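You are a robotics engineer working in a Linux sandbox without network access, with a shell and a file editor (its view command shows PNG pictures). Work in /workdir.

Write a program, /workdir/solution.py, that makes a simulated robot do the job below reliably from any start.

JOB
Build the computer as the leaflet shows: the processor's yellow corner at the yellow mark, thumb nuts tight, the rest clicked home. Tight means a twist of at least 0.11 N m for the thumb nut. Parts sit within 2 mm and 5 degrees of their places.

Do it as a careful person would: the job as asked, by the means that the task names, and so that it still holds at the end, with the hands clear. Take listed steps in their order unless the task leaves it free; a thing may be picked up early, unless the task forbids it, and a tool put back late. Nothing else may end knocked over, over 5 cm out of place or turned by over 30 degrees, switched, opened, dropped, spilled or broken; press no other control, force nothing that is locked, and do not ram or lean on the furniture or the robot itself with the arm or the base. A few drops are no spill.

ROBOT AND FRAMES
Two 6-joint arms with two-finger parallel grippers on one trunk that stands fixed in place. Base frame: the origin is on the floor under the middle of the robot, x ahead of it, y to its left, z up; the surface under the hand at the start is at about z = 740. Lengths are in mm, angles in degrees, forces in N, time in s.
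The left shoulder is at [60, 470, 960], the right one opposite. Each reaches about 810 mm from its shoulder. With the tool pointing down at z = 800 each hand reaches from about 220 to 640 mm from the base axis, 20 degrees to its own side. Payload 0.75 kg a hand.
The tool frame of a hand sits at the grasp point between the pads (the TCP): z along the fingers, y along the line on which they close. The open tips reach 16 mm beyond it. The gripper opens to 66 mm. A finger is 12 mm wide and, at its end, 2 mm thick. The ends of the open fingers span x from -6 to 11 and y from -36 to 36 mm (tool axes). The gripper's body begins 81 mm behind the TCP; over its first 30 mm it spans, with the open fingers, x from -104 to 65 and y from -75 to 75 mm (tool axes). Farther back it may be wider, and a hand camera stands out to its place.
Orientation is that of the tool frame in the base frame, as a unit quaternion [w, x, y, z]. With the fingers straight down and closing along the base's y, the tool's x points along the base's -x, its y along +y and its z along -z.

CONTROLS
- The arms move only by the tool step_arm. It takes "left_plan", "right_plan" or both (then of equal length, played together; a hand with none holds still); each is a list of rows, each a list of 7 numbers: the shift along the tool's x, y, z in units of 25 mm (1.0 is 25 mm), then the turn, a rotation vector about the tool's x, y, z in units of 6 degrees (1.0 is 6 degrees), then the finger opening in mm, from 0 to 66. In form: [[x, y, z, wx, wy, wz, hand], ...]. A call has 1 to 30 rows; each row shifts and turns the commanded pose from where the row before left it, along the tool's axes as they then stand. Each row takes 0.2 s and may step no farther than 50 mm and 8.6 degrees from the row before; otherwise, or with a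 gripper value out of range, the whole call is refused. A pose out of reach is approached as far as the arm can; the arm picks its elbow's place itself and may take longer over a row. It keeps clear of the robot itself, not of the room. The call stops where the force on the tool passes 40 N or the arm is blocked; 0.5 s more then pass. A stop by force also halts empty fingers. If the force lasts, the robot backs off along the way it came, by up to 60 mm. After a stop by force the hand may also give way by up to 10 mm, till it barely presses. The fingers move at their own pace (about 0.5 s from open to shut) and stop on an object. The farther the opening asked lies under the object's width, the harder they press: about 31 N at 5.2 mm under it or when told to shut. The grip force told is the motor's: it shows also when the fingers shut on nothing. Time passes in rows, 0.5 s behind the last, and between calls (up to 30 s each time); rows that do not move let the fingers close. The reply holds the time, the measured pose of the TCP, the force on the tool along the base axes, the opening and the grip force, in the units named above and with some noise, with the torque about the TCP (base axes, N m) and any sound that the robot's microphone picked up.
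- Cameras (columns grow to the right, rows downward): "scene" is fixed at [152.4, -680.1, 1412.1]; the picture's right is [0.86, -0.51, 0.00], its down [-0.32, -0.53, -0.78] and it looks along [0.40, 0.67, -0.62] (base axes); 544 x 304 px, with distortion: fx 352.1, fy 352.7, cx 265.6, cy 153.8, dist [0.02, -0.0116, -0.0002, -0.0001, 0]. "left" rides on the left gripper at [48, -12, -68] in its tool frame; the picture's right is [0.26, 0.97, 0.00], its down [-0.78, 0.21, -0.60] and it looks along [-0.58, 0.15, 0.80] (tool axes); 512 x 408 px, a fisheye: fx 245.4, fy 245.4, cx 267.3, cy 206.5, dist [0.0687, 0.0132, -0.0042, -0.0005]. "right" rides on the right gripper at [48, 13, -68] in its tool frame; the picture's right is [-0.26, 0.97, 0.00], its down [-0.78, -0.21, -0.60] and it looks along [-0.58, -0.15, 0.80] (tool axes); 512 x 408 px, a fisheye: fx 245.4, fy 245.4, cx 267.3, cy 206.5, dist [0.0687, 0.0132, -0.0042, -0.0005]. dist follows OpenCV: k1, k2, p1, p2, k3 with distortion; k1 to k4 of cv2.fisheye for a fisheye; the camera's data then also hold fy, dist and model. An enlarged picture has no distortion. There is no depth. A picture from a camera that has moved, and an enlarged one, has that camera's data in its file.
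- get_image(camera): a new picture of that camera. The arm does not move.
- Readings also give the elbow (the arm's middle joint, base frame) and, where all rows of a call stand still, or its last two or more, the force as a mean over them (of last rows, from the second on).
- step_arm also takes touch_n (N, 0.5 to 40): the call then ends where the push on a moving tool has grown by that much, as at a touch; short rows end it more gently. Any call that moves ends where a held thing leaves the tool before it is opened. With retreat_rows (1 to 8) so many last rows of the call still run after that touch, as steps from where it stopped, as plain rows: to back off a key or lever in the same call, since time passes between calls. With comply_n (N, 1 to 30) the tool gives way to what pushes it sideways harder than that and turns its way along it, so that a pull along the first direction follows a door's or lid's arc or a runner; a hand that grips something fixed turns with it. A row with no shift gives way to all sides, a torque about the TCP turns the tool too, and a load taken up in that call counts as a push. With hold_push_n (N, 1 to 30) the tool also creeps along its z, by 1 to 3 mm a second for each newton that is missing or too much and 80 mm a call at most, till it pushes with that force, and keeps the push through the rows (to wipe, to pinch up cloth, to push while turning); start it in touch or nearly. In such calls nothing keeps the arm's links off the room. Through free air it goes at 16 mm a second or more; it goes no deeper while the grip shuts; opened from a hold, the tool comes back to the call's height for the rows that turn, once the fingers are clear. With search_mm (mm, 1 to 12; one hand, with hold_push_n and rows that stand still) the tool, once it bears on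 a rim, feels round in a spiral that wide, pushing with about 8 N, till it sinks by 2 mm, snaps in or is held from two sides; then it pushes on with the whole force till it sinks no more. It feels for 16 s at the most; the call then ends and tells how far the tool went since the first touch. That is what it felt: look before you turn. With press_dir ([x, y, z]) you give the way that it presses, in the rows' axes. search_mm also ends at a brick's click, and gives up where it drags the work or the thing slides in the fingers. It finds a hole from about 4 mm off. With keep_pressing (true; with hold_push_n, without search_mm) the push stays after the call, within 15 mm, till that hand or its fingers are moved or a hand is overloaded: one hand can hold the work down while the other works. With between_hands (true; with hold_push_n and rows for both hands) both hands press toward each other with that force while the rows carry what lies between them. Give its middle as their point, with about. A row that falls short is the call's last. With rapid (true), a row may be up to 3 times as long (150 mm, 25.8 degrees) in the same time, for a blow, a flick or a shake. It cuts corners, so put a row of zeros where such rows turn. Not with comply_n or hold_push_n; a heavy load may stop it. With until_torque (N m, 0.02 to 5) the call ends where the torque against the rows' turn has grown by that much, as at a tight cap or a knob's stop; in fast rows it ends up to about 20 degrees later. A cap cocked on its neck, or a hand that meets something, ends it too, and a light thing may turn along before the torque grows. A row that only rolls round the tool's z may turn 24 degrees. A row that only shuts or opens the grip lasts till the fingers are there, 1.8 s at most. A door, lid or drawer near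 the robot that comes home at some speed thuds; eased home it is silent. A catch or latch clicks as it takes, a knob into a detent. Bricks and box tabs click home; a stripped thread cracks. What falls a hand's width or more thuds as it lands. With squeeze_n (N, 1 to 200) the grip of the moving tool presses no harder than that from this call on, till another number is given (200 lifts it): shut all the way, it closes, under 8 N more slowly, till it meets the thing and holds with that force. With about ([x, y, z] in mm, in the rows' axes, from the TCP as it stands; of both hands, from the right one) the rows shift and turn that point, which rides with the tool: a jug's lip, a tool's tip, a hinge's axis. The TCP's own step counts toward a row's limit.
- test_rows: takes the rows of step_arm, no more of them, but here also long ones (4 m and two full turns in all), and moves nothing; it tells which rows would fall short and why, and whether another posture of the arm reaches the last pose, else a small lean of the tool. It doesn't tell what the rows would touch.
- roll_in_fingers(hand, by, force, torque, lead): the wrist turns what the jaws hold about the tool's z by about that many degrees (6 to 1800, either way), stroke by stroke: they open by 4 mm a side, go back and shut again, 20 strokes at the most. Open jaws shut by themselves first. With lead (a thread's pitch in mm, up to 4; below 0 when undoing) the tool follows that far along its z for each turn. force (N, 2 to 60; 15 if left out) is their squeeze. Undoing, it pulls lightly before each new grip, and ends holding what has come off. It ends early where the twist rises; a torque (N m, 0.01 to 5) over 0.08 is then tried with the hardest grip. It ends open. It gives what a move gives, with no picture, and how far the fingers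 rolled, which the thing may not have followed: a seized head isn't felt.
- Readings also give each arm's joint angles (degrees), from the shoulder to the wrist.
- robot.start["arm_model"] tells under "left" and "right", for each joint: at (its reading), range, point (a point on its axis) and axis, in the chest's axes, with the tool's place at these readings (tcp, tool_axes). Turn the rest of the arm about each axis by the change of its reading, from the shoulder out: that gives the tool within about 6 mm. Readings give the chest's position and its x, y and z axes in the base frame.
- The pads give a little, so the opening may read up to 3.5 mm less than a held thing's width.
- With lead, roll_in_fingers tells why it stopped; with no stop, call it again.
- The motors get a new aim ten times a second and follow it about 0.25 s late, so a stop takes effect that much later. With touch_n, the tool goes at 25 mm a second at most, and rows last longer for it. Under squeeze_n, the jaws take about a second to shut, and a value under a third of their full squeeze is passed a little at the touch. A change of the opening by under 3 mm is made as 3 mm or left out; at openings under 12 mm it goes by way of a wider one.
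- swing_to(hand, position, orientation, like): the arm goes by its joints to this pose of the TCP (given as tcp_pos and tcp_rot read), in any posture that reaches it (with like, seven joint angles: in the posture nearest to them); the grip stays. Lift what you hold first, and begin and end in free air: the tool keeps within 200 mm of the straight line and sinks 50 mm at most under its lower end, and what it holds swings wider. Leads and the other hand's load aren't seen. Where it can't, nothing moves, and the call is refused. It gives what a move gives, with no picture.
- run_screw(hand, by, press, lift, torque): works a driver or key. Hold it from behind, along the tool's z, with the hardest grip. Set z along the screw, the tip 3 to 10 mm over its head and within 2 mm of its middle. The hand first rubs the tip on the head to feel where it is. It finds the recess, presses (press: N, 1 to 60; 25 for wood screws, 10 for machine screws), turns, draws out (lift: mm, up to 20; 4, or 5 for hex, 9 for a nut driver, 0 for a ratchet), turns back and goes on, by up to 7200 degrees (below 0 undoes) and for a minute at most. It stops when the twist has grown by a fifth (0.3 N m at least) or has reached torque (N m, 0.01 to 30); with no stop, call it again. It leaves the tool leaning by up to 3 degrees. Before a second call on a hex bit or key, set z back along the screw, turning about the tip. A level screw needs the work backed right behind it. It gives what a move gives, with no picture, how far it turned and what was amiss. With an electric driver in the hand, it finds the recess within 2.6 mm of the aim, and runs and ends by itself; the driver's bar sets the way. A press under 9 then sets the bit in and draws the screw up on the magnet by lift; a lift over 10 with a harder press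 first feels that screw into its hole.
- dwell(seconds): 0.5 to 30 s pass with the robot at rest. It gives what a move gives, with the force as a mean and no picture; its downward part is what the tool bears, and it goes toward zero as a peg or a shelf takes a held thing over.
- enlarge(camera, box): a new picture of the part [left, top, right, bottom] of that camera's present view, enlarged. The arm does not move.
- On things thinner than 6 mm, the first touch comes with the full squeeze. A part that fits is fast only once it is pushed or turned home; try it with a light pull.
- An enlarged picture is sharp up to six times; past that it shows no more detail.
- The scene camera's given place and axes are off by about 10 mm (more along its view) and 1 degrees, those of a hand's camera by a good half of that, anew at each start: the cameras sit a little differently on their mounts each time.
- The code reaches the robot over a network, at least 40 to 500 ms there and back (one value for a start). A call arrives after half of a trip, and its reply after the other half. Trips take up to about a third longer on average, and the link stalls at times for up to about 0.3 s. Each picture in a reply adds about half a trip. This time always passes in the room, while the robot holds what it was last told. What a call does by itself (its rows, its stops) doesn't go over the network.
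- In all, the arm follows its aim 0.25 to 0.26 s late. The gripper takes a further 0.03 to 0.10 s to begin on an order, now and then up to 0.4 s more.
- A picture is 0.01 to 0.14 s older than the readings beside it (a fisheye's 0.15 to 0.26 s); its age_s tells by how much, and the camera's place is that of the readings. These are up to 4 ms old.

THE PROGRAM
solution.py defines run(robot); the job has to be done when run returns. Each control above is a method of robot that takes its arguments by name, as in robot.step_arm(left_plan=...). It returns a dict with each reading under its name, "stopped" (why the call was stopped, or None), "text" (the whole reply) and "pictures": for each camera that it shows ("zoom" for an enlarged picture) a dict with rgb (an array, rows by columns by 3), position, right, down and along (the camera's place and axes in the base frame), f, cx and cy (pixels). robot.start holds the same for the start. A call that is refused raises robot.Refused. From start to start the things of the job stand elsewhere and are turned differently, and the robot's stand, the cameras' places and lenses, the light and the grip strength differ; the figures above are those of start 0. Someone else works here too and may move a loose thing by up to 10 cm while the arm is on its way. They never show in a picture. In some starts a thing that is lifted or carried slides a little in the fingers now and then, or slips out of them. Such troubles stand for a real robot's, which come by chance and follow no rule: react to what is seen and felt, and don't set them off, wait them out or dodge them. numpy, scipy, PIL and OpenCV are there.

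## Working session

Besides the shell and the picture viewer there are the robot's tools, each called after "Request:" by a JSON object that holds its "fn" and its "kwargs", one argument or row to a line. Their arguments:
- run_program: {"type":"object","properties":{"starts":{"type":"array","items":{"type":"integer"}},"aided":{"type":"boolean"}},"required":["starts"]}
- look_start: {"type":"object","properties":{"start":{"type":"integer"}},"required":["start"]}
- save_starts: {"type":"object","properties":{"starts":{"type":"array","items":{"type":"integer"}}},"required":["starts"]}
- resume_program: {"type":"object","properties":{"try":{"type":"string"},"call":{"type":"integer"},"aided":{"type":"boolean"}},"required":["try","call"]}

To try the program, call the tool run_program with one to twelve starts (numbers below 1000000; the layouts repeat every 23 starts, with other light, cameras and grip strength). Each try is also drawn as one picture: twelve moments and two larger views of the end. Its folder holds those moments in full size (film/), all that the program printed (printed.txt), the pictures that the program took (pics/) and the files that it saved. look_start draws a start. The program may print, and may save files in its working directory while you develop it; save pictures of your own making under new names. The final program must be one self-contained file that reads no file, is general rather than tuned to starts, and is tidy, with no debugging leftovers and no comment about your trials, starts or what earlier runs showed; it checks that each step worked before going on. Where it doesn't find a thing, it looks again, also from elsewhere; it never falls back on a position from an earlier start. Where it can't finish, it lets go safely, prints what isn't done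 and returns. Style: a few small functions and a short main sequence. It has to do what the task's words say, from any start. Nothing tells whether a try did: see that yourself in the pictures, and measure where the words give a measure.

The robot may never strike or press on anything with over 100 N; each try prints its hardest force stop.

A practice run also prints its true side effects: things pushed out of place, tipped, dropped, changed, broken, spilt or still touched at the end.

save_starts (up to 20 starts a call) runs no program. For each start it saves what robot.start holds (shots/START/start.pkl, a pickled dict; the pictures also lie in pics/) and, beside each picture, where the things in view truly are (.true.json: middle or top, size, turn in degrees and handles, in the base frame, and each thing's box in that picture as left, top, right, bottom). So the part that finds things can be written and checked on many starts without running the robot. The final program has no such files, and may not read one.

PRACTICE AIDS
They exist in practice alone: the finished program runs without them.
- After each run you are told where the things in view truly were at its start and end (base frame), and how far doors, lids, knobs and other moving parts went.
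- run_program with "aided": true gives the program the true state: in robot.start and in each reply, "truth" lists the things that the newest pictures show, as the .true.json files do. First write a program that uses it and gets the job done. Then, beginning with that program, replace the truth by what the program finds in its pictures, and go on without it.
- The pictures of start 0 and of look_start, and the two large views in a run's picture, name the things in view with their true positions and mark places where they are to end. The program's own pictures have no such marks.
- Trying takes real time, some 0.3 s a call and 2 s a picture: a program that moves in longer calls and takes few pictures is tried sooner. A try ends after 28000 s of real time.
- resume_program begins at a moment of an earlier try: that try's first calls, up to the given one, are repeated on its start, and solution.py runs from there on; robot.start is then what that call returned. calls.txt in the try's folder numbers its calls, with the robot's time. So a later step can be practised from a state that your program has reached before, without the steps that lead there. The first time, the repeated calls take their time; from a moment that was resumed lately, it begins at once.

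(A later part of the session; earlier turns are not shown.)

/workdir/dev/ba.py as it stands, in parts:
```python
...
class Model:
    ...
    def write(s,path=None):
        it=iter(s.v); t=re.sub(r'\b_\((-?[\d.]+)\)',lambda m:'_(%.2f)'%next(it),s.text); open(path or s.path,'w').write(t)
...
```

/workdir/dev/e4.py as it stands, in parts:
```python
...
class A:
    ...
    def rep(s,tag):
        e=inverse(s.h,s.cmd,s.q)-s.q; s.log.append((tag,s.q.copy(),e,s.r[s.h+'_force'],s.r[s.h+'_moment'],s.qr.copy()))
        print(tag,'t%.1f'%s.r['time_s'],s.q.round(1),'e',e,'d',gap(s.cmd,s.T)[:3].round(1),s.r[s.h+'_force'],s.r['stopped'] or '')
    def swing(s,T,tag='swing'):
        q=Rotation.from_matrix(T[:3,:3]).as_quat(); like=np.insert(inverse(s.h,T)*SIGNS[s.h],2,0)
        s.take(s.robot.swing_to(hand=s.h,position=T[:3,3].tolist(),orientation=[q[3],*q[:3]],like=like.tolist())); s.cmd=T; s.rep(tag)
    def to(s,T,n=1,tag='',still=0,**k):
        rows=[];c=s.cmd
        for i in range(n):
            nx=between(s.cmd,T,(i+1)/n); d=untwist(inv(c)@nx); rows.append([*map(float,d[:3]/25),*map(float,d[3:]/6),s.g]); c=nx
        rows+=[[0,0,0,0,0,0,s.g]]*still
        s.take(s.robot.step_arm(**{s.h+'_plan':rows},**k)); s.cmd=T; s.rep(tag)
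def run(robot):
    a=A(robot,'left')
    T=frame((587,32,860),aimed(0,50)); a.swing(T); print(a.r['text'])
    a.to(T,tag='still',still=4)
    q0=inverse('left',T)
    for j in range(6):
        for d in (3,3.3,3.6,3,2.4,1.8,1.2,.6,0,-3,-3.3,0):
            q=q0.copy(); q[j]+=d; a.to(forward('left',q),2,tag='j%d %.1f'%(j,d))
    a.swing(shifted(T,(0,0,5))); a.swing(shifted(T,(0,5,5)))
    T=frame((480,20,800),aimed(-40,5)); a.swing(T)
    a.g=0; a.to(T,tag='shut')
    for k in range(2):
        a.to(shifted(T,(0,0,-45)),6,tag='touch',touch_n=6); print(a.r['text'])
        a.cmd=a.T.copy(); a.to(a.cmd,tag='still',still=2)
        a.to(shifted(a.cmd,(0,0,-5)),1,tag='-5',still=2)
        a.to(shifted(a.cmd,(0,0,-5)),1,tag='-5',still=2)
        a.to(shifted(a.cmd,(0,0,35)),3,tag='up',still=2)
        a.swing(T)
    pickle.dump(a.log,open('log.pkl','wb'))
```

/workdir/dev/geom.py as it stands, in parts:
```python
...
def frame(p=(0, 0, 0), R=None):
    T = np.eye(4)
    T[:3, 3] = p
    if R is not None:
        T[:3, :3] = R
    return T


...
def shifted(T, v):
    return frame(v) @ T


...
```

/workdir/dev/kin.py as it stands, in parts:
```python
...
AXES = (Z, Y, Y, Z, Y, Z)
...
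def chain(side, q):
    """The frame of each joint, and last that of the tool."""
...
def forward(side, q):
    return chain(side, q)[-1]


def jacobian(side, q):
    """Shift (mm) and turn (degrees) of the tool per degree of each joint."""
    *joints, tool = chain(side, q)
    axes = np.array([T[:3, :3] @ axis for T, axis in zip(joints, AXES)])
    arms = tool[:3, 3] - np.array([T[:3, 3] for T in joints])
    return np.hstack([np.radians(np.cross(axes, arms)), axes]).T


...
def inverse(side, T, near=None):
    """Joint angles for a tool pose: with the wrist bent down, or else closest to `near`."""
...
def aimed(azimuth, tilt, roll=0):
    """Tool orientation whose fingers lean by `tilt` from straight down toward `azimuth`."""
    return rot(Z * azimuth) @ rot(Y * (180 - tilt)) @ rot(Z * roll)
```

```bash
cd /workdir; python3 - <<'E'
import pickle,numpy as np
np.set_printoptions(precision=2,suppress=True,linewidth=200)
L=pickle.load(open('runs/009_start29/log.pkl','rb'))
for tag,q,e,f,m,qr in L[:40]+L[52:64]: print(tag.ljust(8),qr,q+e-qr,q-qr,f,m)
print(np.std([l[1]-l[5] for l in L[:70]],0))
E
```

```text
swing    [-49.8  58.8  48.1  49.4  49.8 -74.1] [ 0.29 -0.63 -1.02  0.57 -0.26 -0.56] [ 0.   -0.15  0.25  0.   -0.13 -0.09] [-2.5, 2.9, 0.9] [0.02, -0.03, 0.04]
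still    [-49.8  58.9  48.   49.5  49.7 -74.1] [ 0.29 -0.73 -0.92  0.47 -0.16 -0.56] [ 0.02 -0.14  0.14  0.16 -0.05 -0.19] [-1.6, 3.9, 1.0] [0.02, 0.03, 0.02]
j0 3.0   [-46.6  58.9  47.8  49.4  49.7 -74.1] [ 0.09 -0.73 -0.72  0.57 -0.16 -0.56] [ 0.05 -0.12  0.19  0.16 -0.12 -0.15] [-1.0, 1.7, 0.2] [0.02, 0.04, 0.01]
j0 3.3   [-46.6  59.   47.7  49.4  49.8 -74.1] [ 0.39 -0.83 -0.62  0.57 -0.26 -0.56] [ 0.01 -0.08  0.04  0.04  0.1  -0.2 ] [-3.0, 2.7, 0.9] [-0.02, 0.01, -0.01]
j0 3.6   [-46.3  59.   47.6  49.4  49.7 -74.1] [ 0.39 -0.83 -0.52  0.57 -0.16 -0.56] [ 0.04 -0.09  0.22  0.15 -0.07 -0.21] [-0.6, 0.6, 0.7] [0.01, 0.03, 0.02]
j0 3.0   [-46.3  59.1  47.5  49.5  50.1 -74.2] [-0.21 -0.93 -0.42  0.47 -0.56 -0.46] [ 0.06 -0.17  0.2  -0.06 -0.14  0.03] [-2.4, 2.3, 0.5] [0.01, -0.03, -0.02]
j0 2.4   [-46.8  59.2  47.3  49.3  49.7 -74.2] [-0.31 -1.03 -0.22  0.67 -0.16 -0.46] [-0.02 -0.08  0.08  0.09  0.1  -0.16] [-1.3, 0.9, 0.8] [-0.01, -0.01, 0.03]
j0 1.8   [-47.4  59.2  47.5  49.5  49.6 -74.2] [-0.31 -1.03 -0.42  0.47 -0.06 -0.46] [-0.02 -0.05 -0.    0.12  0.09 -0.11] [0.2, -0.1, 0.6] [0.03, 0.0, -0.01]
j0 1.2   [-48.   59.2  47.7  49.8  49.5 -74.6] [-0.31 -1.03 -0.62  0.17  0.04 -0.06] [ 0.01 -0.   -0.07 -0.06  0.11  0.05] [1.5, -1.9, -0.1] [0.02, 0.05, -0.03]
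j0 0.6   [-48.6  59.2  48.   49.8  49.3 -74.6] [-0.31 -1.03 -0.92  0.17  0.24 -0.06] [ 0.06 -0.06  0.1   0.04 -0.06  0.02] [0.7, -0.8, 0.2] [0.03, 0.03, 0.0]
j0 0.0   [-49.3  59.2  47.8  49.6  49.8 -74.6] [-0.21 -1.03 -0.72  0.37 -0.26 -0.06] [ 0.04 -0.04  0.03 -0.01  0.03 -0.09] [-1.3, 1.8, -0.7] [-0.03, -0.01, -0.01]
j0 -3.0  [-52.5  59.3  47.7  49.8  49.5 -75. ] [-0.01 -1.13 -0.62  0.17  0.04  0.34] [ 0.01 -0.13  0.17  0.07 -0.09 -0.13] [1.3, -0.8, 0.5] [0.0, -0.01, 0.01]
j0 -3.3  [-52.5  59.3  47.7  49.9  49.8 -75. ] [-0.31 -1.13 -0.62  0.07 -0.26  0.34] [-0.06 -0.18  0.26  0.11 -0.06 -0.15] [-0.9, 2.6, 0.1] [0.01, -0.01, -0.03]
j0 0.0   [-49.6  59.2  47.8  49.9  49.6 -75. ] [ 0.09 -1.03 -0.72  0.07 -0.06  0.34] [-0.02 -0.05  0.09 -0.01  0.   -0.08] [0.6, 0.4, 0.1] [0.0, 0.05, 0.04]
j1 3.0   [-49.6  61.7  47.9  50.   49.5 -75. ] [ 0.09 -0.53 -0.82 -0.03  0.04  0.34] [ 0.   -0.06  0.1  -0.02 -0.05 -0.08] [-0.9, 2.7, 0.6] [-0.01, -0.02, 0.01]
j1 3.3   [-49.6  62.1  47.9  49.9  49.5 -75. ] [ 0.09 -0.63 -0.82  0.07  0.04  0.34] [-0.05 -0.01  0.02  0.13  0.22 -0.18] [-2.3, 2.5, 1.6] [-0.01, -0.04, 0.01]
j1 3.6   [-49.6  62.5  47.9  49.9  49.5 -75. ] [ 0.09 -0.73 -0.82  0.07  0.04  0.34] [ 0.   -0.07  0.02 -0.1   0.06  0.08] [-2.4, 2.9, 0.9] [-0.01, -0.02, -0.01]
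j1 3.0   [-49.6  62.5  47.9  49.9  49.2 -74.8] [ 0.09 -1.33 -0.82  0.07  0.34  0.14] [-0.03 -0.03  0.01 -0.04  0.05 -0.09] [1.4, -2.6, -0.8] [0.02, 0.03, 0.01]
j1 2.4   [-49.6  62.5  47.8  49.6  49.5 -74.5] [ 0.09 -1.93 -0.72  0.37  0.04 -0.16] [ 0.01 -0.13  0.19 -0.01 -0.   -0.08] [-0.7, 0.9, -0.1] [-0.01, 0.0, 0.0]
j1 1.8   [-49.6  62.5  47.8  49.8  49.6 -74.5] [ 0.09 -2.53 -0.72  0.17 -0.06 -0.16] [ 0.01 -0.17  0.21  0.13 -0.1  -0.15] [1.4, -1.1, -1.3] [0.0, 0.03, 0.01]
j1 1.2   [-49.6  61.9  47.8  49.6  49.6 -74.5] [ 0.09 -2.53 -0.72  0.37 -0.06 -0.16] [ 0.01  0.05 -0.09  0.11  0.01 -0.11] [1.6, -2.0, -1.3] [0.01, -0.02, 0.01]
j1 0.6   [-49.6  61.4  47.7  49.3  49.7 -74.5] [ 0.09 -2.63 -0.62  0.67 -0.16 -0.16] [ 0.04 -0.13  0.13 -0.07 -0.02  0.05] [1.0, -0.6, -2.3] [-0.01, 0.0, 0.01]
j1 0.0   [-49.6  60.5  47.7  49.6  49.3 -74.5] [ 0.09 -2.33 -0.62  0.37  0.24 -0.16] [ 0.02 -0.11  0.11  0.04  0.03 -0.05] [1.8, -1.9, -1.2] [0.01, 0.01, 0.01]
j1 -3.0  [-49.6  57.3  47.9  49.6  49.3 -74.4] [ 0.09 -2.13 -0.82  0.37  0.24 -0.26] [ 0.02 -0.07  0.21  0.07 -0.06 -0.21] [3.1, -3.2, -0.8] [0.02, -0.06, -0.06]
j1 -3.3  [-49.6  57.1  47.9  49.4  49.4 -74.4] [ 0.09 -2.23 -0.82  0.57  0.14 -0.26] [ 0.02 -0.09  0.21  0.11 -0.07 -0.13] [2.9, -3.0, -0.8] [0.01, 0.0, -0.03]
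j1 0.0   [-49.6  58.7  48.   49.7  49.4 -74.5] [ 0.09 -0.53 -0.92  0.27  0.14 -0.16] [ 0.02 -0.18  0.25  0.19 -0.16 -0.23] [-1.9, 2.1, 0.9] [-0.01, -0.01, -0.01]
j2 3.0   [-49.6  58.8  50.7  49.9  49.2 -74.8] [ 0.09 -0.63 -0.62  0.07  0.34  0.14] [ 0.01 -0.05  0.17  0.1  -0.06 -0.16] [0.3, -0.2, 0.4] [0.01, -0.03, -0.02]
j2 3.3   [-49.6  58.9  50.8  49.4  49.4 -74.7] [ 0.09 -0.73 -0.42  0.57  0.14  0.04] [ 0.01 -0.1   0.05  0.23  0.05 -0.3 ] [-1.1, -0.6, 0.3] [-0.01, -0.03, -0.01]
j2 3.6   [-49.6  58.9  50.9  49.5  49.4 -74.7] [ 0.09 -0.73 -0.22  0.47  0.14  0.04] [-0.   -0.09  0.2   0.21  0.02 -0.21] [-1.0, 0.4, 1.2] [0.0, -0.01, -0.01]
j2 3.0   [-49.6  59.1  50.7  49.7  49.4 -74.5] [ 0.09 -0.93 -0.62  0.27  0.14 -0.16] [ 0.01 -0.1   0.18  0.13  0.02 -0.21] [0.3, -0.2, 0.5] [0.06, 0.02, 0.0]
j2 2.4   [-49.6  59.1  50.3  49.7  49.4 -74.7] [ 0.09 -0.93 -0.82  0.27  0.14  0.04] [ 0.05 -0.11  0.26  0.12 -0.17 -0.18] [0.4, 0.8, -0.3] [0.03, 0.06, 0.04]
j2 1.8   [-49.6  59.1  49.8  49.6  49.6 -74.7] [ 0.09 -0.93 -0.92  0.37 -0.06  0.04] [ 0.03 -0.07  0.11  0.09 -0.03 -0.02] [-2.0, 2.7, 0.0] [-0.01, 0.02, 0.01]
j2 1.2   [-49.6  59.1  49.   49.6  49.6 -74.7] [ 0.09 -0.93 -0.72  0.37 -0.06  0.04] [ 0.02 -0.02  0.04  0.07  0.01 -0.09] [-0.4, -0.2, 0.1] [0.02, 0.02, 0.05]
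j2 0.6   [-49.6  59.1  48.9  49.6  49.5 -74.6] [ 0.09 -0.93 -1.22  0.37  0.04 -0.06] [ 0.04 -0.06  0.12 -0.02 -0.01 -0.02] [-0.9, 1.5, 0.2] [0.05, -0.01, -0.02]
j2 0.0   [-49.6  59.1  47.8  49.4  49.8 -74.5] [ 0.09 -0.93 -0.72  0.57 -0.26 -0.16] [ 0.02 -0.11  0.1   0.11  0.02 -0.17] [-2.1, 2.5, 0.5] [-0.03, 0.01, -0.03]
j2 -3.0  [-49.6  59.   45.1  49.3  49.5 -74.3] [ 0.09 -0.83 -1.02  0.67  0.04 -0.36] [ 0.02 -0.06 -0.01  0.07  0.18 -0.12] [-2.5, 2.8, 1.5] [-0.01, 0.0, -0.02]
j2 -3.3  [-49.5  59.   45.   49.5  49.4 -74.5] [-0.01 -0.83 -1.22  0.47  0.14 -0.16] [-0.07 -0.06  0.11  0.17  0.09 -0.17] [-2.2, 1.5, 0.0] [0.0, 0.0, -0.04]
j2 0.0   [-49.6  59.1  47.1  49.5  49.7 -74.5] [ 0.09 -0.93 -0.02  0.47 -0.16 -0.16] [ 0.05 -0.14  0.23  0.22 -0.12 -0.29] [0.9, -1.3, 0.6] [0.01, -0.05, -0.01]
j3 3.0   [-49.6  59.1  47.6  52.3  49.6 -74.6] [ 0.09 -0.93 -0.52  0.67 -0.06 -0.06] [ 0.06 -0.1   0.19  0.14 -0.11 -0.17] [1.5, -0.4, -0.1] [0.01, 0.03, 0.02]
j3 3.3   [-49.6  59.1  47.6  52.3  49.6 -74.6] [ 0.09 -0.93 -0.52  0.97 -0.06 -0.06] [ 0.05 -0.13  0.28  0.19 -0.15 -0.24] [-0.2, -1.0, 0.5] [-0.02, 0.04, 0.06]
j4 3.6   [-49.5  59.2  48.3  49.6  52.9 -74.8] [-0.01 -1.03 -1.22  0.37  0.24  0.14] [-0.05 -0.19  0.21  0.12 -0.17 -0.18] [-1.6, 1.1, 0.2] [-0.01, 0.01, -0.01]
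j4 3.0   [-49.5  59.2  48.1  49.6  52.5 -74.8] [-0.01 -1.03 -1.02  0.37  0.04  0.14] [-0.04 -0.08  0.    0.01  0.03  0.04] [0.0, -0.8, 0.4] [0.0, 0.04, 0.05]
j4 2.4   [-49.5  59.2  47.9  49.7  52.  -74.7] [-0.01 -1.03 -0.82  0.27 -0.06  0.04] [-0.07  0.01 -0.15  0.05  0.17 -0.1 ] [0.4, -0.9, 0.1] [0.01, 0.01, 0.01]
j4 1.8   [-49.5  59.2  47.9  49.5  51.3 -74.7] [-0.01 -1.03 -0.82  0.47  0.04  0.04] [-0.05 -0.15  0.16  0.2  -0.06 -0.27] [0.1, -0.1, 0.2] [0.02, -0.01, 0.0]
j4 1.2   [-49.5  59.2  47.8  49.4  51.  -74.6] [-0.01 -1.03 -0.72  0.57 -0.26 -0.06] [-0.03 -0.12  0.07 -0.04  0.06  0.08] [-0.8, 0.0, 0.2] [0.01, 0.0, 0.04]
j4 0.6   [-49.5  59.2  47.9  49.8  49.9 -74.6] [-0.01 -1.03 -0.82  0.17  0.24 -0.06] [-0.08 -0.07  0.14  0.21  0.06 -0.27] [1.5, -1.5, -0.1] [0.05, -0.04, 0.01]
j4 0.0   [-49.5  59.2  48.   49.5  49.7 -74.5] [-0.01 -1.03 -0.92  0.47 -0.16 -0.16] [-0.03 -0.17  0.22  0.1  -0.1  -0.15] [-1.7, 1.4, 0.2] [0.03, -0.02, 0.04]
j4 -3.0  [-49.5  59.2  47.9  49.6  46.7 -74.5] [-0.01 -1.03 -0.82  0.37 -0.16 -0.16] [-0.05 -0.09  0.05  0.02  0.03 -0.11] [-0.4, 0.0, 0.3] [0.03, 0.0, 0.03]
j4 -3.3  [-49.5  59.2  47.9  49.4  46.4 -74.4] [-0.01 -1.03 -0.82  0.57 -0.16 -0.26] [-0.02 -0.23  0.31  0.15 -0.16 -0.15] [-1.0, 2.6, -0.2] [-0.02, -0.06, 0.01]
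j4 0.0   [-49.5  59.2  47.9  49.4  48.9 -74.4] [-0.01 -1.03 -0.82  0.57  0.64 -0.26] [-0.04 -0.18  0.24  0.17 -0.15 -0.21] [0.3, -0.9, 0.3] [-0.01, 0.03, -0.02]
j5 3.0   [-49.5  59.2  47.9  49.6  49.3 -72.3] [-0.01 -1.03 -0.82  0.37  0.24  0.64] [-0.04 -0.04 -0.04 -0.07  0.05  0.04] [0.1, -0.2, -0.2] [-0.05, 0.0, 0.02]
j5 3.3   [-49.5  59.2  47.8  49.4  49.7 -71.3] [-0.01 -1.03 -0.72  0.57 -0.16 -0.06] [-0.06 -0.03 -0.04  0.04  0.14 -0.06] [-2.1, 3.9, 0.5] [-0.02, -0.03, -0.02]
[0.04 0.06 0.1  0.08 0.1  0.09]
```

```bash
cd /workdir/dev; cat > t14.py <<'E'
exec(open('geom.py').read()); exec(open('kin.py').read())
import pickle
np.set_printoptions(precision=2,suppress=True,linewidth=200)
L=pickle.load(open('../runs/009_start29/log.pkl','rb'))[:76]
E=np.array([q+e-qr for _,q,e,f,m,qr in L]); W=np.array([np.r_[f,m] for _,q,e,f,m,qr in L])
tau=np.array([(lambda J:J[:3].T@w[:3]*180/np.pi/1000+J[3:].T@w[3:])(jacobian('left',l[5])) for l,w in zip(L,W)])
A=np.c_[E,np.ones(len(E))]
for Yv in (W,tau):
    c=np.linalg.lstsq(A,Yv,rcond=None)[0]; print(c.T,(A@c-Yv).std(0),Yv.std(0))
print(E.std(0))
E
python3 t14.py
```

```text
[[-0.92 -1.54  1.79 -0.5   3.45 -0.09 -0.38]
 [ 1.21  1.66 -2.41  0.18 -4.81  0.42  0.26]
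 [ 0.37  1.21  0.43 -0.23 -0.44 -0.07  1.85]
 [-0.01  0.    0.01 -0.06  0.02 -0.06  0.03]
 [ 0.01 -0.   -0.    0.02  0.02  0.   -0.01]
 [ 0.04  0.   -0.01  0.03 -0.03  0.03 -0.  ]] [0.92 1.1  0.47 0.02 0.03 0.02] [1.38 1.67 0.74 0.02 0.03 0.02]
[[ 0.31  0.21 -0.48 -0.1  -1.07  0.19 -0.01]
 [-0.05 -0.53 -0.62  0.17 -0.38  0.07 -1.13]
 [ 0.2   0.05 -0.81  0.15 -1.11  0.08 -0.56]
 [-0.02  0.05  0.14 -0.12  0.11 -0.05  0.2 ]
 [ 0.28  0.34 -0.54  0.05 -1.05  0.07  0.02]
 [-0.03 -0.    0.01 -0.06  0.03 -0.06  0.02]] [0.36 0.31 0.29 0.08 0.22 0.02] [0.43 0.4  0.38 0.09 0.35 0.02]
[0.13 0.46 0.27 0.24 0.22 0.3 ]
```

```bash
cd /workdir/dev; python3 - <<'E'
t=open('e4.py').read(); t=t[:t.index('def run')].replace("        print(tag,","        if tag[0]!='_': print(tag,")
t+='''def run(robot):
    rng=np.random.default_rng(1); logs={}
    for h in ('left','right'):
        a=A(robot,h); s=1 if h=='left' else -1; logs[h]=a.log
        for p,az,tilt,roll in (((380,300,900),-30,0,0),((250,350,920),-30,0,90),((380,100,900),-50,0,-60),((560,250,900),0,15,0),((600,100,900),-40,35,0),((600,20,900),-40,50,0),((587,32,900),0,45,0),((500,30,900),-90,45,0),((380,100,1000),-50,70,0)):
            T=frame((p[0],p[1]*s,p[2]),aimed(az*s,tilt,roll*s)); a.swing(T,'_s'); q0=inverse(h,T)
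            for sg in (1,-1):
                d=np.array([1,1,1,1,1,1.])*sg
                a.to(forward(h,q0-d*[2,2.5,2,3,3,3]),2,'_x'); a.to(forward(h,q0+d*[1,1,1,1,1,1]),4,'_%+d'%sg)
        a.swing(frame((250,300*s,1000),aimed(-30*s,0)),'_s')
    a=A(robot,'left'); a.g=0
    T=frame((570,20,810),aimed(-40,35)); a.swing(shifted(T,(0,0,80))); a.to(T,5,'down')
    a.to(shifted(T,(0,0,-45)),6,'touch',touch_n=5); z0=a.T[2,3]
    for F in (8,16,24):
        a.to(a.cmd,1,'hold%d'%F,still=9,hold_push_n=F,press_dir=(a.T[:3,:3].T@-Z).tolist()); print(a.T[:3,3],a.r['left_moment'],a.r['text'].split('\\n')[-1])
    a.to(shifted(a.cmd,(0,0,80)),4,'up'); a.swing(shifted(T,(0,0,20)))
    a.to(shifted(T,(0,0,-25)),6,'down',still=2); c=a.cmd.copy()
    for dz in (10,20,30,40,50):
        a.to(shifted(c,(0,0,-dz)),2,'dz%d'%dz,still=3); print(a.T[:3,3],a.r['left_moment'])
        if a.r['stopped']: break
    c=a.cmd.copy()
    for d in ((6,6,0),(12,12,0),(24,24,0),(0,0,0)):
        a.to(shifted(c,d),2,'side',still=3); print(a.T[:3,3],a.r['left_moment'])
    a.to(shifted(a.cmd,(0,0,120)),6,'up'); logs['press']=a.log
    pickle.dump(logs,open('log.pkl','wb'))
'''
open('e5.py','w').write(t)
E
cat geom.py kin.py e5.py > ../solution.py
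```

```text
(no output)
```

Request:
{"fn": "run_program", "kwargs": {
  "starts": [29,1,3]
}}

```text
start 29: the program ran to its end; ended at 181 s after 111 calls; force stops 0; side effects: none; picture: runs/010_start29/film.png
truly, at the start (base frame, mm): green motherboard middle [550.0, 270.0, 775.0], turned -90.0 degrees; processor middle [385.0, 190.0, 760.0], turned -90.0 degrees; copper cooler middle [385.0, 310.0, 766.0], turned -90.0 degrees; thumb nut middle [380.0, 115.0, 769.0], turned -90.0 degrees; thumb nut middle [380.0, 63.0, 769.0], turned -90.0 degrees; thumb nut middle [380.0, 11.0, 769.0], turned -90.0 degrees; thumb nut middle [318.0, -50.0, 753.0], turned -169.0 degrees; cooler fan middle [380.0, -110.0, 755.0], turned -90.0 degrees; purple heat sink middle [365.0, -205.0, 755.0], turned -90.0 degrees; memory stick middle [590.0, -215.0, 768.0], turned -90.0 degrees; memory stick middle [590.0, -260.0, 768.0], turned -90.0 degrees; graphics card middle [480.0, -337.0, 787.0], turned -90.0 degrees; sound card middle [415.0, -341.0, 780.0], turned -90.0 degrees; teal drive middle [610.0, -320.0, 798.0], turned -90.0 degrees; teal drive middle [610.0, -380.0, 798.0], turned -90.0 degrees; green power button middle [360.0, -310.0, 761.0], turned -90.0 degrees
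truly, at the end (base frame, mm): green motherboard middle [550.0, 270.0, 775.0], turned -90.0 degrees; processor middle [385.0, 190.0, 760.0], turned -90.0 degrees; copper cooler middle [385.0, 310.0, 766.0], turned -90.0 degrees; thumb nut middle [380.0, 115.0, 769.0], turned -90.0 degrees; thumb nut middle [380.0, 63.0, 769.0], turned -90.0 degrees; thumb nut middle [380.0, 11.0, 769.0], turned -90.0 degrees; thumb nut middle [317.0, -49.0, 753.0], turned 137.0 degrees; cooler fan middle [380.0, -110.0, 755.0], turned -90.0 degrees; purple heat sink middle [365.0, -205.0, 755.0], turned -90.0 degrees; memory stick middle [590.0, -215.0, 768.0], turned -90.0 degrees; memory stick middle [590.0, -260.0, 768.0], turned -90.0 degrees; graphics card middle [480.0, -338.0, 787.0], turned -90.0 degrees; sound card middle [415.0, -341.0, 780.0], turned -90.0 degrees; teal drive middle [610.0, -320.0, 798.0], turned -90.0 degrees; teal drive middle [610.0, -380.0, 798.0], turned -90.0 degrees; green power button middle [360.0, -310.0, 761.0], turned -90.0 degrees
.2  30.8  -3. ] e [-0.09  1.13  0.23 -0.28  0.03 -0.06] d [ -4.7   2.1 -15.1] [-6.0, 5.8, 16.5] 
[574.7  17.9 780.1] [0.1, 0.12, -0.02] chest axes: [[1.0, 0.0, 0.0004], [0.0, 1.0, -0.0001], [-0.0004, 0.0001, 1.0]]
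hold24 t158.1 [-41.6  61.   51.8   2.4  28.8  -3.2] e [-0.07  0.26  1.12 -0.5   2.06  0.18] d [-10.    6.9 -15.1] [-9.0, 7.6, 23.1] 
[580.   13.1 780.1] [0.14, 0.14, -0.01] chest axes: [[1.0, 0.0, 0.0006], [0.0, 1.0, -0.0001], [-0.0006, 0.0001, 1.0]]
up t159.6 [-41.7  57.5  53.8   2.2  36.5  -3.4] e [-0.05 -4.01 -1.61 -0.61  2.73  0.77] d [ 5.9 -7.4 53.1] [1.4, -1.8, -1.0] 
swing t160.5 [-41.7  57.1  53.8   2.   37.2  -3.3] e [-0.06 -2.31 -1.02 -0.38  0.21  0.59] d [ 6.5 -7.8 33.8] [1.3, -0.6, -2.0] 
down t162.9 [-41.7  59.2  53.7   2.1  32.9  -3.2] e [-0.05 -0.08 -0.45 -0.31 -0.28  0.29] d [ 1.6 -3.1  4.6] [-4.1, 4.0, 6.0] 
dz10 t164.6 [-41.7  59.6  53.3   2.3  31.8  -3.4] e [-0.01  0.57 -0.19 -0.46 -0.02  0.38] d [-1.3 -0.2 -5.5] [-4.5, 3.8, 10.2] 
[571.3  20.2 780.5] [0.08, 0.09, 0.02]
dz20 t166.3 [-41.7  60.   53.    2.4  30.7  -3.3] e [-0.01  1.29 -0.09 -0.46  0.16  0.3 ] d [ -3.8   2.1 -15.1] [-5.9, 5.5, 16.7] 
[573.8  17.9 780.1] [0.09, 0.09, -0.01]
dz30 t168.1 [-41.7  60.6  52.3   2.5  29.8  -3.4] e [-0.02  1.92  0.22 -0.5   0.27  0.3 ] d [ -6.9   4.7 -25. ] [-7.6, 6.5, 19.9] 
[576.9  15.3 780. ] [0.09, 0.15, -0.03]
dz40 t169.8 [-41.7  61.1  51.7   2.6  28.7  -3.4] e [-0.01  2.62  0.36 -0.58  0.55  0.26] d [ -9.9   7.5 -35.1] [-9.7, 8.2, 24.0] 
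[579.9  12.5 780.1] [0.12, 0.12, 0.0]
dz50 t171.6 [-41.7  61.7  51.    2.7  27.7  -3.5] e [ 0.01  3.31  0.51 -0.66  0.76  0.31] d [-12.8  10.2 -44.9] [-9.8, 10.4, 27.5] 
[582.8   9.8 779.9] [0.13, 0.12, 0.01]
side t173.3 [-41.6  61.7  51.    1.9  27.6  -2.7] e [ 0.73  3.41  0.29 -0.84  1.02  1.14] d [ -7.4  16.4 -45.2] [-11.2, 8.1, 27.8] 
[583.4   9.6 780.2] [0.09, 0.12, 0.03]
side t175.1 [-41.4  62.   50.3   0.4  27.9  -0.8] e [ 1.36  3.26  0.57 -0.37  0.93  0.78] d [ -2.5  23.  -45.1] [-11.4, 7.3, 27.3] 
[584.5   9.  780.1] [0.09, 0.14, -0.02]
side t176.8 [-41.   62.3  49.9  -2.1  28.    2.4] e [2.66 3.46 0.05 0.06 1.35 0.74] d [  8.1  34.9 -44.9] [-12.4, 5.4, 26.1] 
[585.9   9.1 779.9] [0.01, 0.13, 0.02]
side t178.6 [-41.6  62.2  50.1   2.5  27.6  -3.4] e [-0.07  2.73  1.46 -0.49  0.96  0.15] d [-15.6  11.8 -45. ] [-5.4, 3.3, 27.4] 
[585.6   8.2 780. ] [0.1, 0.11, -0.01]
up t180.5 [-41.6  54.9  53.4   1.9  40.1  -3.2] e [-0.1  -2.11 -1.69 -0.41  0.44  0.68] d [ 6.6 -8.6 35.7] [0.1, -0.1, -0.5]

start 1: the program ran to its end; ended at 181 s after 111 calls; force stops 0; side effects: none; picture: runs/010_start1/film.png
truly, at the start (base frame, mm): green motherboard middle [550.0, 270.0, 775.0], turned -90.0 degrees; processor middle [385.0, 190.0, 760.0], turned -90.0 degrees; copper cooler middle [385.0, 310.0, 766.0], turned -90.0 degrees; thumb nut middle [380.0, 115.0, 769.0], turned -90.0 degrees; thumb nut middle [407.0, 62.0, 756.0], turned -94.0 degrees; thumb nut middle [316.0, -3.0, 753.0], turned -134.0 degrees; thumb nut middle [380.0, -41.0, 769.0], turned -90.0 degrees; cooler fan middle [380.0, -110.0, 755.0], turned -90.0 degrees; purple heat sink middle [365.0, -205.0, 755.0], turned -90.0 degrees; memory stick middle [590.0, -215.0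, 768.0], turned -90.0 degrees; memory stick middle [590.0, -260.0, 768.0], turned -90.0 degrees; graphics card middle [480.0, -338.0, 787.0], turned -90.0 degrees; sound card middle [415.0, -341.0, 780.0], turned -90.0 degrees; teal drive middle [610.0, -320.0, 798.0], turned -90.0 degrees; teal drive middle [610.0, -380.0, 798.0], turned -90.0 degrees; green power button middle [360.0, -310.0, 761.0], turned -90.0 degrees
truly, at the end (base frame, mm): green motherboard middle [550.0, 270.0, 775.0], turned -90.0 degrees; processor middle [385.0, 190.0, 760.0], turned -90.0 degrees; copper cooler middle [385.0, 310.0, 766.0], turned -90.0 degrees; thumb nut middle [380.0, 115.0, 769.0], turned -90.0 degrees; thumb nut middle [405.0, 62.0, 756.0], turned -161.0 degrees; thumb nut middle [316.0, -4.0, 752.0], turned -106.0 degrees; thumb nut middle [380.0, -41.0, 769.0], turned -90.0 degrees; cooler fan middle [380.0, -110.0, 755.0], turned -90.0 degrees; purple heat sink middle [365.0, -205.0, 755.0], turned -90.0 degrees; memory stick middle [590.0, -215.0, 768.0], turned -90.0 degrees; memory stick middle [590.0, -260.0, 768.0], turned -90.0 degrees; graphics card middle [480.0, -338.0, 787.0], turned -90.0 degrees; sound card middle [415.0, -341.0, 780.0], turned -90.0 degrees; teal drive middle [610.0, -320.0, 798.0], turned -90.0 degrees; teal drive middle [610.0, -380.0, 798.0], turned -90.0 degrees; green power button middle [360.0, -310.0, 761.0], turned -90.0 degrees
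  61.1  52.4   1.8  30.   -2.9] e [ 0.09  0.16  0.49  0.07  0.86 -0.11] d [-3.2  4.5 -7. ] [-5.5, 5.2, 14.6] 
[573.2  15.5 772. ] [0.05, 0.05, 0.03] chest axes: [[1.0, 0.0, 0.0004], [0.0, 1.0, -0.0001], [-0.0004, 0.0001, 1.0]]
hold24 t158.2 [-41.8  62.3  50.9   1.9  28.2  -2.9] e [ 0.07 -1.03  1.98  0.    2.63 -0.18] d [-9.4  9.9 -6.8] [-8.6, 8.3, 23.1] 
[579.4  10.1 771.8] [0.07, 0.05, -0.01] chest axes: [[1.0, 0.0, 0.0006], [0.0, 1.0, -0.0001], [-0.0006, 0.0001, 1.0]]
up t159.7 [-41.8  58.2  53.3   1.6  36.   -2.8] e [ 0.06 -4.63 -1.09 -0.03  3.24  0.21] d [ 5.9 -4.1 55.9] [1.8, -3.3, -1.7] 
swing t160.7 [-41.8  57.1  53.3   1.6  37.3  -2.7] e [ 0.05 -2.33 -0.5   0.03  0.19 -0.02] d [ 6.1 -4.6 30.5] [2.6, -2.8, -1.9] 
down t163.0 [-41.7  59.9  53.4   1.5  33.   -2.5] e [ 0.03 -0.83 -0.12  0.34 -0.36 -0.4 ] d [ 3.8 -2.1 11.3] [-0.3, -0.2, 0.7] 
dz10 t164.8 [-41.8  60.2  53.4   1.7  31.7  -2.6] e [ 0.06 -0.05 -0.29  0.14  0.02 -0.36] d [ 1.8 -0.3  2.5] [-3.4, 3.3, 6.8] 
[568.2  20.3 772.5] [0.02, 0.02, -0.03]
dz20 t166.5 [-41.8  60.5  53.1   1.8  30.7  -2.8] e [ 0.05  0.76 -0.27  0.12  0.11 -0.22] d [-0.6  1.6 -7.4] [-5.1, 4.8, 12.6] 
[570.6  18.4 772.4] [0.01, 0.04, -0.02]
dz30 t168.2 [-41.8  61.   52.7   1.9  29.6  -2.8] e [ 0.05  1.46 -0.17  0.06  0.45 -0.3 ] d [ -3.5   4.2 -17.1] [-6.9, 6.3, 16.6] 
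[573.5  15.8 772.1] [0.1, 0.05, 0.0]
dz40 t170.0 [-41.7  61.6  52.1   1.7  28.6  -2.7] e [ 0.02  2.14  0.01  0.28  0.67 -0.5 ] d [ -6.5   6.9 -27. ] [-7.9, 7.0, 19.7] 
[576.5  13.1 772. ] [0.09, 0.06, 0.02]
dz50 t171.7 [-41.8  62.3  51.1   2.1  27.8  -3. ] e [ 0.08  2.71  0.41 -0.05  0.66 -0.19] d [ -9.6   9.8 -36.7] [-8.9, 7.9, 23.6] 
[579.6  10.2 771.7] [0.09, 0.1, -0.02]
side t173.5 [-41.6  62.5  50.8   1.   27.8  -1.6] e [0.79 2.64 0.44 0.04 0.84 0.04] d [ -4.3  16.5 -36.5] [-10.5, 6.5, 24.7] 
[580.3   9.5 771.5] [0.03, 0.03, -0.02]
side t175.2 [-41.5  62.6  50.5   0.   27.8  -0.3] e [ 1.52  2.67  0.32 -0.02  1.02  0.28] d [  1.2  23.  -36.5] [-9.8, 5.0, 23.7] 
[580.8   9.  771.5] [0.03, 0.06, 0.0]
side t176.9 [-41.1  63.1  49.5  -2.4  28.3   3. ] e [2.85 2.61 0.44 0.39 1.04 0.18] d [ 11.3  36.  -36.7] [-10.6, 3.7, 23.2] 
[582.7   8.  771.7] [-0.01, 0.05, -0.01]
side t178.7 [-41.6  63.   50.    1.6  27.7  -2.5] e [-0.1   2.    1.57  0.47  0.82 -0.72] d [-13.2  11.2 -36.6] [-2.3, 1.7, 22.7] 
[583.2   8.8 771.6] [0.0, 0.06, -0.03]
up t180.6 [-41.6  55.1  52.9   1.4  40.4  -2.5] e [-0.12 -2.35 -1.19  0.14  0.14 -0.01] d [ 6.6 -7.4 35.7] [-0.2, -0.5, -1.5]

start 3: the program ran to its end; ended at 206 s after 111 calls; force stops 0; side effects: none; picture: runs/010_start3/film.png
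truly, at the start (base frame, mm): green motherboard middle [550.0, 270.0, 775.0], turned -90.0 degrees; processor middle [385.0, 190.0, 760.0], turned -90.0 degrees; copper cooler middle [385.0, 310.0, 766.0], turned -90.0 degrees; thumb nut middle [298.0, 126.0, 748.0], turned 175.0 degrees; thumb nut middle [326.0, 43.0, 756.0], turned -133.0 degrees; thumb nut middle [301.0, -6.0, 748.0], turned 174.0 degrees; thumb nut middle [317.0, -83.0, 753.0], turned -160.0 degrees; cooler fan middle [380.0, -110.0, 755.0], turned -90.0 degrees; purple heat sink middle [365.0, -205.0, 755.0], turned -90.0 degrees; memory stick middle [590.0, -215.0, 768.0], turned -90.0 degrees; memory stick middle [590.0, -260.0, 768.0], turned -90.0 degrees; graphics card middle [480.0, -337.0, 787.0], turned -90.0 degrees; sound card middle [415.0, -341.0, 780.0], turned -90.0 degrees; teal drive middle [610.0, -320.0, 798.0], turned -90.0 degrees; teal drive middle [610.0, -380.0, 798.0], turned -90.0 degrees; green power button middle [360.0, -310.0, 761.0], turned -90.0 degrees
truly, at the end (base frame, mm): green motherboard middle [550.0, 270.0, 775.0], turned -90.0 degrees; processor middle [385.0, 190.0, 760.0], turned -90.0 degrees; copper cooler middle [385.0, 310.0, 766.0], turned -90.0 degrees; thumb nut middle [298.0, 126.0, 748.0], turned 175.0 degrees; thumb nut middle [327.0, 43.0, 756.0], turned -133.0 degrees; thumb nut middle [301.0, -6.0, 748.0], turned 174.0 degrees; thumb nut middle [316.0, -82.0, 753.0], turned 146.0 degrees; cooler fan middle [380.0, -110.0, 755.0], turned -90.0 degrees; purple heat sink middle [365.0, -205.0, 755.0], turned -90.0 degrees; memory stick middle [590.0, -215.0, 768.0], turned -90.0 degrees; memory stick middle [590.0, -260.0, 768.0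], turned -90.0 degrees; graphics card middle [480.0, -338.0, 787.0], turned -90.0 degrees; sound card middle [415.0, -341.0, 780.0], turned -90.0 degrees; teal drive middle [610.0, -320.0, 798.0], turned -90.0 degrees; teal drive middle [610.0, -380.0, 798.0], turned -90.0 degrees; green power button middle [360.0, -310.0, 761.0], turned -90.0 degrees
2.3   1.9  29.5  -2.9] e [ 0.2   0.3   0.6  -0.03  1.37 -0.15] d [ -4.2   7.1 -10.6] [-6.3, 5.5, 15.1] 
[574.2  12.9 775.6] [0.11, 0.06, -0.01] chest axes: [[1.0, 0.0, 0.0004], [0.0, 1.0, -0.0001], [-0.0004, 0.0001, 1.0]]
hold24 t180.4 [-42.   62.1  51.    2.5  27.7  -3.4] e [ 0.28 -0.76  1.89 -0.55  3.16  0.34] d [ -9.7  12.4 -10.6] [-10.6, 9.1, 23.4] 
[579.7   7.6 775.6] [0.11, 0.06, -0.01] chest axes: [[1.0, 0.0, 0.0006], [0.0, 1.0, -0.0002], [-0.0006, 0.0002, 1.0]]
up t182.2 [-42.   57.8  53.5   2.3  35.1  -3.6] e [ 0.28 -4.26 -1.23 -0.7   4.19  1.01] d [ 4.4 -1.  50.7] [3.0, -3.4, -1.3] 
swing t183.4 [-41.9  57.2  53.7   1.4  37.2  -2.9] e [ 0.21 -2.42 -0.87  0.24  0.24  0.21] d [ 9.1 -4.1 34. ] [0.9, -0.8, -1.0] 
down t185.9 [-41.9  59.5  53.8   1.7  32.8  -2.9] e [ 0.2  -0.39 -0.53  0.16 -0.11 -0.04] d [ 4.8 -0.8  8.4] [0.7, -0.2, 0.6] 
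dz10 t187.9 [-41.9  59.7  53.7   1.8  31.9  -2.9] e [ 0.21  0.45 -0.6   0.12 -0.12 -0.08] d [ 3.2  0.8 -1. ] [-5.5, 5.5, 9.3] 
[566.8  19.2 776. ] [0.09, 0.07, -0.02]
dz20 t189.9 [-41.9  60.3  53.    1.6  30.9  -2.8] e [ 0.19  0.99 -0.11  0.29 -0.1  -0.2 ] d [  0.    3.7 -10.8] [-7.2, 5.4, 15.1] 
[570.   16.3 775.8] [0.12, 0.08, 0.02]
dz30 t192.0 [-41.9  60.7  52.7   1.6  29.9  -2.7] e [ 0.16  1.79 -0.13  0.36  0.15 -0.42] d [ -2.7   5.8 -20.8] [-8.0, 7.4, 20.6] 
[572.7  14.2 775.8] [0.09, 0.13, -0.04]
dz40 t193.9 [-41.9  61.4  51.8   1.8  28.9  -2.8] e [ 0.17  2.33  0.31  0.23  0.32 -0.33] d [ -6.2   8.9 -30.6] [-10.4, 8.8, 22.2] 
[576.2  11.1 775.6] [0.13, 0.14, -0.01]
dz50 t195.9 [-41.9  62.   51.    1.9  28.   -2.9] e [ 0.19  2.95  0.57  0.17  0.48 -0.29] d [ -9.2  11.8 -40.3] [-9.1, 9.2, 25.2] 
[579.2   8.2 775.3] [0.08, 0.12, -0.04]
side t197.9 [-41.7  62.1  50.8   0.9  27.9  -1.9] e [0.87 2.98 0.43 0.13 0.72 0.28] d [ -4.1  17.8 -40.3] [-10.9, 7.0, 25.8] 
[580.1   8.2 775.3] [0.13, 0.11, 0.03]
side t199.9 [-41.6  62.2  50.7  -0.2  28.   -0.4] e [1.58 3.12 0.14 0.18 0.87 0.43] d [  1.8  23.9 -40.3] [-11.4, 7.0, 24.9] 
[580.2   8.1 775.3] [0.05, 0.09, -0.01]
side t201.9 [-41.2  62.7  49.6  -2.5  28.7   2.8] e [2.94 3.04 0.32 0.47 0.69 0.33] d [ 12.2  36.8 -40.3] [-14.0, 6.1, 24.7] 
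[581.8   7.2 775.3] [-0.02, 0.09, 0.0]
side t203.8 [-41.8  62.6  49.9   1.8  28.1  -2.9] e [ 0.1   2.33  1.67  0.21  0.39 -0.34] d [-12.1  13.  -40.3] [-6.4, 5.8, 25.7] 
[582.1   7.  775.3] [0.1, 0.14, -0.01]
up t205.9 [-41.8  55.   52.9   1.7  40.6  -3. ] e [ 0.09 -2.24 -1.23 -0.17 -0.06  0.49] d [ 8.2 -6.4 35.1] [-0.7, -0.5, -0.7]
```

```bash
cd /workdir/dev; cat > t15.py <<'E'
exec(open('geom.py').read()); exec(open('kin.py').read())
import pickle
np.set_printoptions(precision=2,suppress=True,linewidth=220)
def grav(h,q):
    F=chain(h,q); J=jacobian(h,q)
    out=[]
    for p in (F[2][:3,3],F[3][:3,3],F[6][:3,3]):
        out.append([np.cross(F[j][:3,:3]@AXES[j],p-F[j][:3,3])[2]/1000*(j<(2 if p is not None and len(out)==0 else 3 if len(out)==1 else 6)) for j in range(6)])
    return np.array(out)
for s in (29,1,3):
    D=pickle.load(open(f'../runs/010_start{s}/log.pkl','rb'))
    for h in ('left','right'):
        P=[l for l in D[h] if l[0]=='_+1']; M=[l for l in D[h] if l[0]=='_-1']
        ep=np.array([q+e-qr for _,q,e,f,m,qr in P]); em=np.array([q+e-qr for _,q,e,f,m,qr in M])
        G=np.array([grav(h,l[5]) for l in P])
        if s==29 and h=='left':
            for a,b,g,l in zip(ep,em,G,P): print(l[5].round(0),(a+b)/2,(a-b)/2,g[2])
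        print(s,h,'fric',((ep-em)/2).mean(0),((ep-em)/2).std(0),'mid',((ep+em)/2).mean(0),((ep+em)/2).std(0))
        for j in (1,2):
            for name,y in (('+',ep),('-',em)):
                A=G[:,2,j:j+1]; A=np.c_[A,np.ones(len(A))]; c=np.linalg.lstsq(A,y[:,j],rcond=None)[0]; print('    ',j,name,c,(A@c-y[:,j]).std().round(2),end='')
        print()
for s in (29,1,3):
    D=pickle.load(open(f'../runs/010_start{s}/log.pkl','rb'))
    for tag,q,e,f,m,qr in D['press']:
        if tag[:2] in('dz','si'):
            J=jacobian('left',qr); tau=J[:3].T@f*180/np.pi/1000+J[3:].T@m; print(tag,q+e-qr,-tau)
E
python3 t15.py
```

```text
[-28.   9. 113.   1.  61.   2.] [ 0.07 -0.81 -0.45  0.   -0.08  0.12] [0.45 0.55 0.45 0.   0.05 0.5 ] [-0.   -0.35 -0.24  0.    0.01  0.  ]
[-31. -17. 138.   1.  62.  89.] [-0.28 -0.55 -0.36  0.15 -0.19 -0.33] [0.3  0.4  0.45 0.15 0.25 0.35] [-0.   -0.22 -0.25  0.    0.01  0.  ]
[-48.  32.  78.   1.  74. -59.] [-0.04 -1.39 -0.28  0.1  -0.18 -0.04] [0.3  0.9  0.3  0.2  0.25 0.5 ] [-0.   -0.48 -0.27  0.    0.01  0.  ]
[-25.  34.  75.   8.  61. -28.] [ 0.01 -1.35 -0.28  0.13 -0.08 -0.1 ] [0.25 0.9  0.15 0.15 0.25 0.2 ] [-0.   -0.54 -0.32  0.02 -0.03 -0.  ]
[-33.  45.  62.  -5.  42.  11.] [ 0.06 -1.74 -0.06 -0.18 -0.57 -0.07] [ 0.3   0.95  0.15 -0.1   0.3   0.35] [-0.   -0.64 -0.39 -0.01 -0.1   0.  ]
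[-39.  50.  60.   1.  24.   1.] [ 0.1  -1.6  -0.63 -0.34 -0.22  0.46] [ 0.25  0.7   0.85  0.15 -0.1   0.35] [-0.   -0.69 -0.43  0.   -0.14 -0.  ]
[-48.  59.  39.  39.  59. -61.] [-0.03 -1.76 -0.32  0.46 -0.14 -0.26] [0.2  0.9  0.35 0.15 0.2  0.35] [-0.   -0.67 -0.38  0.11 -0.05  0.  ]
[-34.  44.  67. -46.  54.  80.] [ 0.07 -1.49 -0.51 -0.43  0.06  0.02] [0.25 0.9  0.4  0.3  0.15 0.25] [-0.   -0.6  -0.35 -0.11 -0.02  0.  ]
[ -48.    3.  128. -174.   20.  175.] [-0.16 -0.84 -0.43 -1.44  0.56  2.24] [0.35 0.5  0.5  0.1  0.2  0.5 ] [-0.   -0.49 -0.41 -0.01  0.18  0.  ]
29 left fric [0.29 0.74 0.4  0.12 0.17 0.37] [0.07 0.2  0.2  0.11 0.12 0.1 ] mid [-0.02 -1.28 -0.37 -0.17 -0.09  0.23] [0.12 0.41 0.15 0.52 0.28 0.74]
     1 + [1.59 0.29] 0.09     1 - [ 3.56 -0.18] 0.28     2 + [-0.57 -0.16] 0.09     2 - [ 1.16 -0.38] 0.33
29 right fric [0.31 0.8  0.31 0.09 0.24 0.33] [0.09 0.19 0.19 0.24 0.14 0.2 ] mid [ 0.07 -1.19 -0.46  0.17 -0.06 -0.1 ] [0.1  0.37 0.2  0.73 0.32 0.88]
     1 + [1.23 0.25] 0.11     1 - [ 3.38 -0.24] 0.23     2 + [-0.53 -0.32] 0.34     2 - [ 0.88 -0.47] 0.19
1 left fric [0.21 0.77 0.41 0.11 0.17 0.25] [0.08 0.2  0.24 0.11 0.13 0.17] mid [ 0.03 -1.17 -0.55 -0.31 -0.07  0.35] [0.15 0.27 0.28 0.65 0.22 0.58]
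     1 + [ 0.57 -0.1 ] 0.14     1 - [ 2.6  -0.59] 0.23     2 + [2.64 0.74] 0.3     2 - [ 1.66 -0.4 ] 0.37
1 right fric [0.2  0.66 0.52 0.18 0.17 0.34] [0.07 0.17 0.26 0.09 0.16 0.15] mid [ 0.04 -1.14 -0.47  0.21 -0.08 -0.25] [0.08 0.39 0.4  0.65 0.43 0.91]
     1 + [1.51 0.3 ] 0.15     1 - [ 2.52 -0.48] 0.38     2 + [-0.65 -0.18] 0.23     2 - [3.43 0.17] 0.6
3 left fric [0.23 0.76 0.43 0.16 0.14 0.31] [0.07 0.18 0.15 0.12 0.1  0.14] mid [-0.06 -1.23 -0.43 -0.15 -0.12  0.08] [0.04 0.41 0.18 0.44 0.31 0.66]
     1 + [1.58 0.35] 0.15     1 - [ 3.39 -0.22] 0.26     2 + [0.94 0.31] 0.3     2 - [ 0.16 -0.81] 0.14
3 right fric [0.21 0.77 0.29 0.19 0.24 0.15] [0.07 0.25 0.16 0.2  0.13 0.16] mid [ 0.04 -1.22 -0.47  0.13 -0.05 -0.15] [0.08 0.38 0.21 0.58 0.32 0.84]
     1 + [ 0.7  -0.08] 0.15     1 - [3.83 0.01] 0.25     2 + [2.18 0.56] 0.26     2 - [-0.06 -0.78] 0.22
dz10 [-0.01  0.47 -0.08 -0.33 -0.06  0.21] [ 0.06  5.77  2.23 -0.    0.1   0.01]
dz20 [-0.01  1.2  -0.12 -0.39  0.15  0.15] [-0.15  9.83  4.2  -0.08  0.54 -0.01]
dz30 [-0.01  1.88  0.33 -0.44  0.32  0.1 ] [ 0.13 11.74  5.01 -0.02  0.66 -0.01]
dz40 [-0.01  2.5   0.49 -0.49  0.53  0.14] [ 0.18 14.16  5.99 -0.05  0.83 -0.01]
dz50 [-0.01  3.27  0.65 -0.44  0.71  0.09] [-0.94 16.43  7.11 -0.21  1.12 -0.01]
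side [ 0.75  3.22  0.65 -0.58  0.84  0.8 ] [ 0.9  16.77  7.41  0.1   1.29  0.03]
side [ 1.3   3.09  0.67 -0.3   0.93  0.7 ] [ 1.44 16.47  7.3   0.2   1.26  0.  ]
side [2.7  3.36 0.2  0.01 1.27 0.83] [ 2.86 15.82  7.05  0.52  1.22  0.07]
side [-0.11  2.67  1.55 -0.44  1.01 -0.01] [ 0.77 17.91  9.33  0.01  2.44 -0.01]
dz10 [ 0.09 -0.13 -0.18  0.17 -0.06 -0.39] [-0.12  3.7   1.27 -0.05 -0.04 -0.03]
dz20 [ 0.09  0.7  -0.22  0.11  0.15 -0.25] [-0.12  7.24  2.91 -0.04  0.29 -0.01]
dz30 [ 0.09  1.38 -0.07  0.06  0.42 -0.3 ] [-0.1   9.52  3.82 -0.08  0.38 -0.03]
dz40 [ 0.09  2.    0.29  0.11  0.53 -0.36] [-0.02 11.51  4.8  -0.06  0.64 -0.  ]
dz50 [ 0.09  2.67  0.55  0.16  0.61 -0.41] [ 0.01 14.01  6.06 -0.06  0.97 -0.02]
side [0.75 2.62 0.55 0.02 0.74 0.  ] [ 1.47 14.83  6.54  0.16  1.17 -0.02]
side [1.5  2.59 0.47 0.2  0.93 0.1 ] [ 1.92 14.41  6.55  0.28  1.26  0.01]
side [2.8  2.56 0.5  0.41 0.97 0.13] [ 2.97 14.18  6.49  0.5   1.23  0.02]
side [-0.11  1.97  1.65  0.26  0.81 -0.61] [ 0.2  15.26  8.33 -0.01  2.39  0.  ]
dz10 [ 0.19  0.37 -0.38  0.17 -0.26 -0.19] [-0.29  4.77  1.31 -0.09 -0.33 -0.03]
dz20 [ 0.19  0.9  -0.02  0.21 -0.15 -0.25] [ 0.49  8.51  3.26  0.02  0.17 -0.01]
dz30 [ 0.19  1.68  0.13  0.16  0.02 -0.3 ] [-0.11 11.98  4.96 -0.06  0.56 -0.02]
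dz40 [ 0.19  2.2   0.59  0.11  0.13 -0.26] [ 0.24 12.64  4.92 -0.02  0.39 -0.01]
dz50 [ 0.19  2.87  0.75  0.06  0.31 -0.31] [-0.54 14.98  6.47 -0.13  1.   -0.02]
side [0.95 2.82 0.75 0.02 0.44 0.3 ] [ 1.37 15.41  6.74  0.15  1.09  0.01]
side [1.6  2.99 0.47 0.2  0.63 0.3 ] [ 1.64 14.81  6.36  0.24  0.99  0.01]
side [2.9  2.96 0.3  0.41 0.67 0.33] [ 3.29 14.46  5.97  0.58  0.74  0.05]
side [ 0.09  2.27  1.65  0.26  0.41 -0.41] [-0.06 16.15  7.87 -0.05  1.74  0.  ]
```

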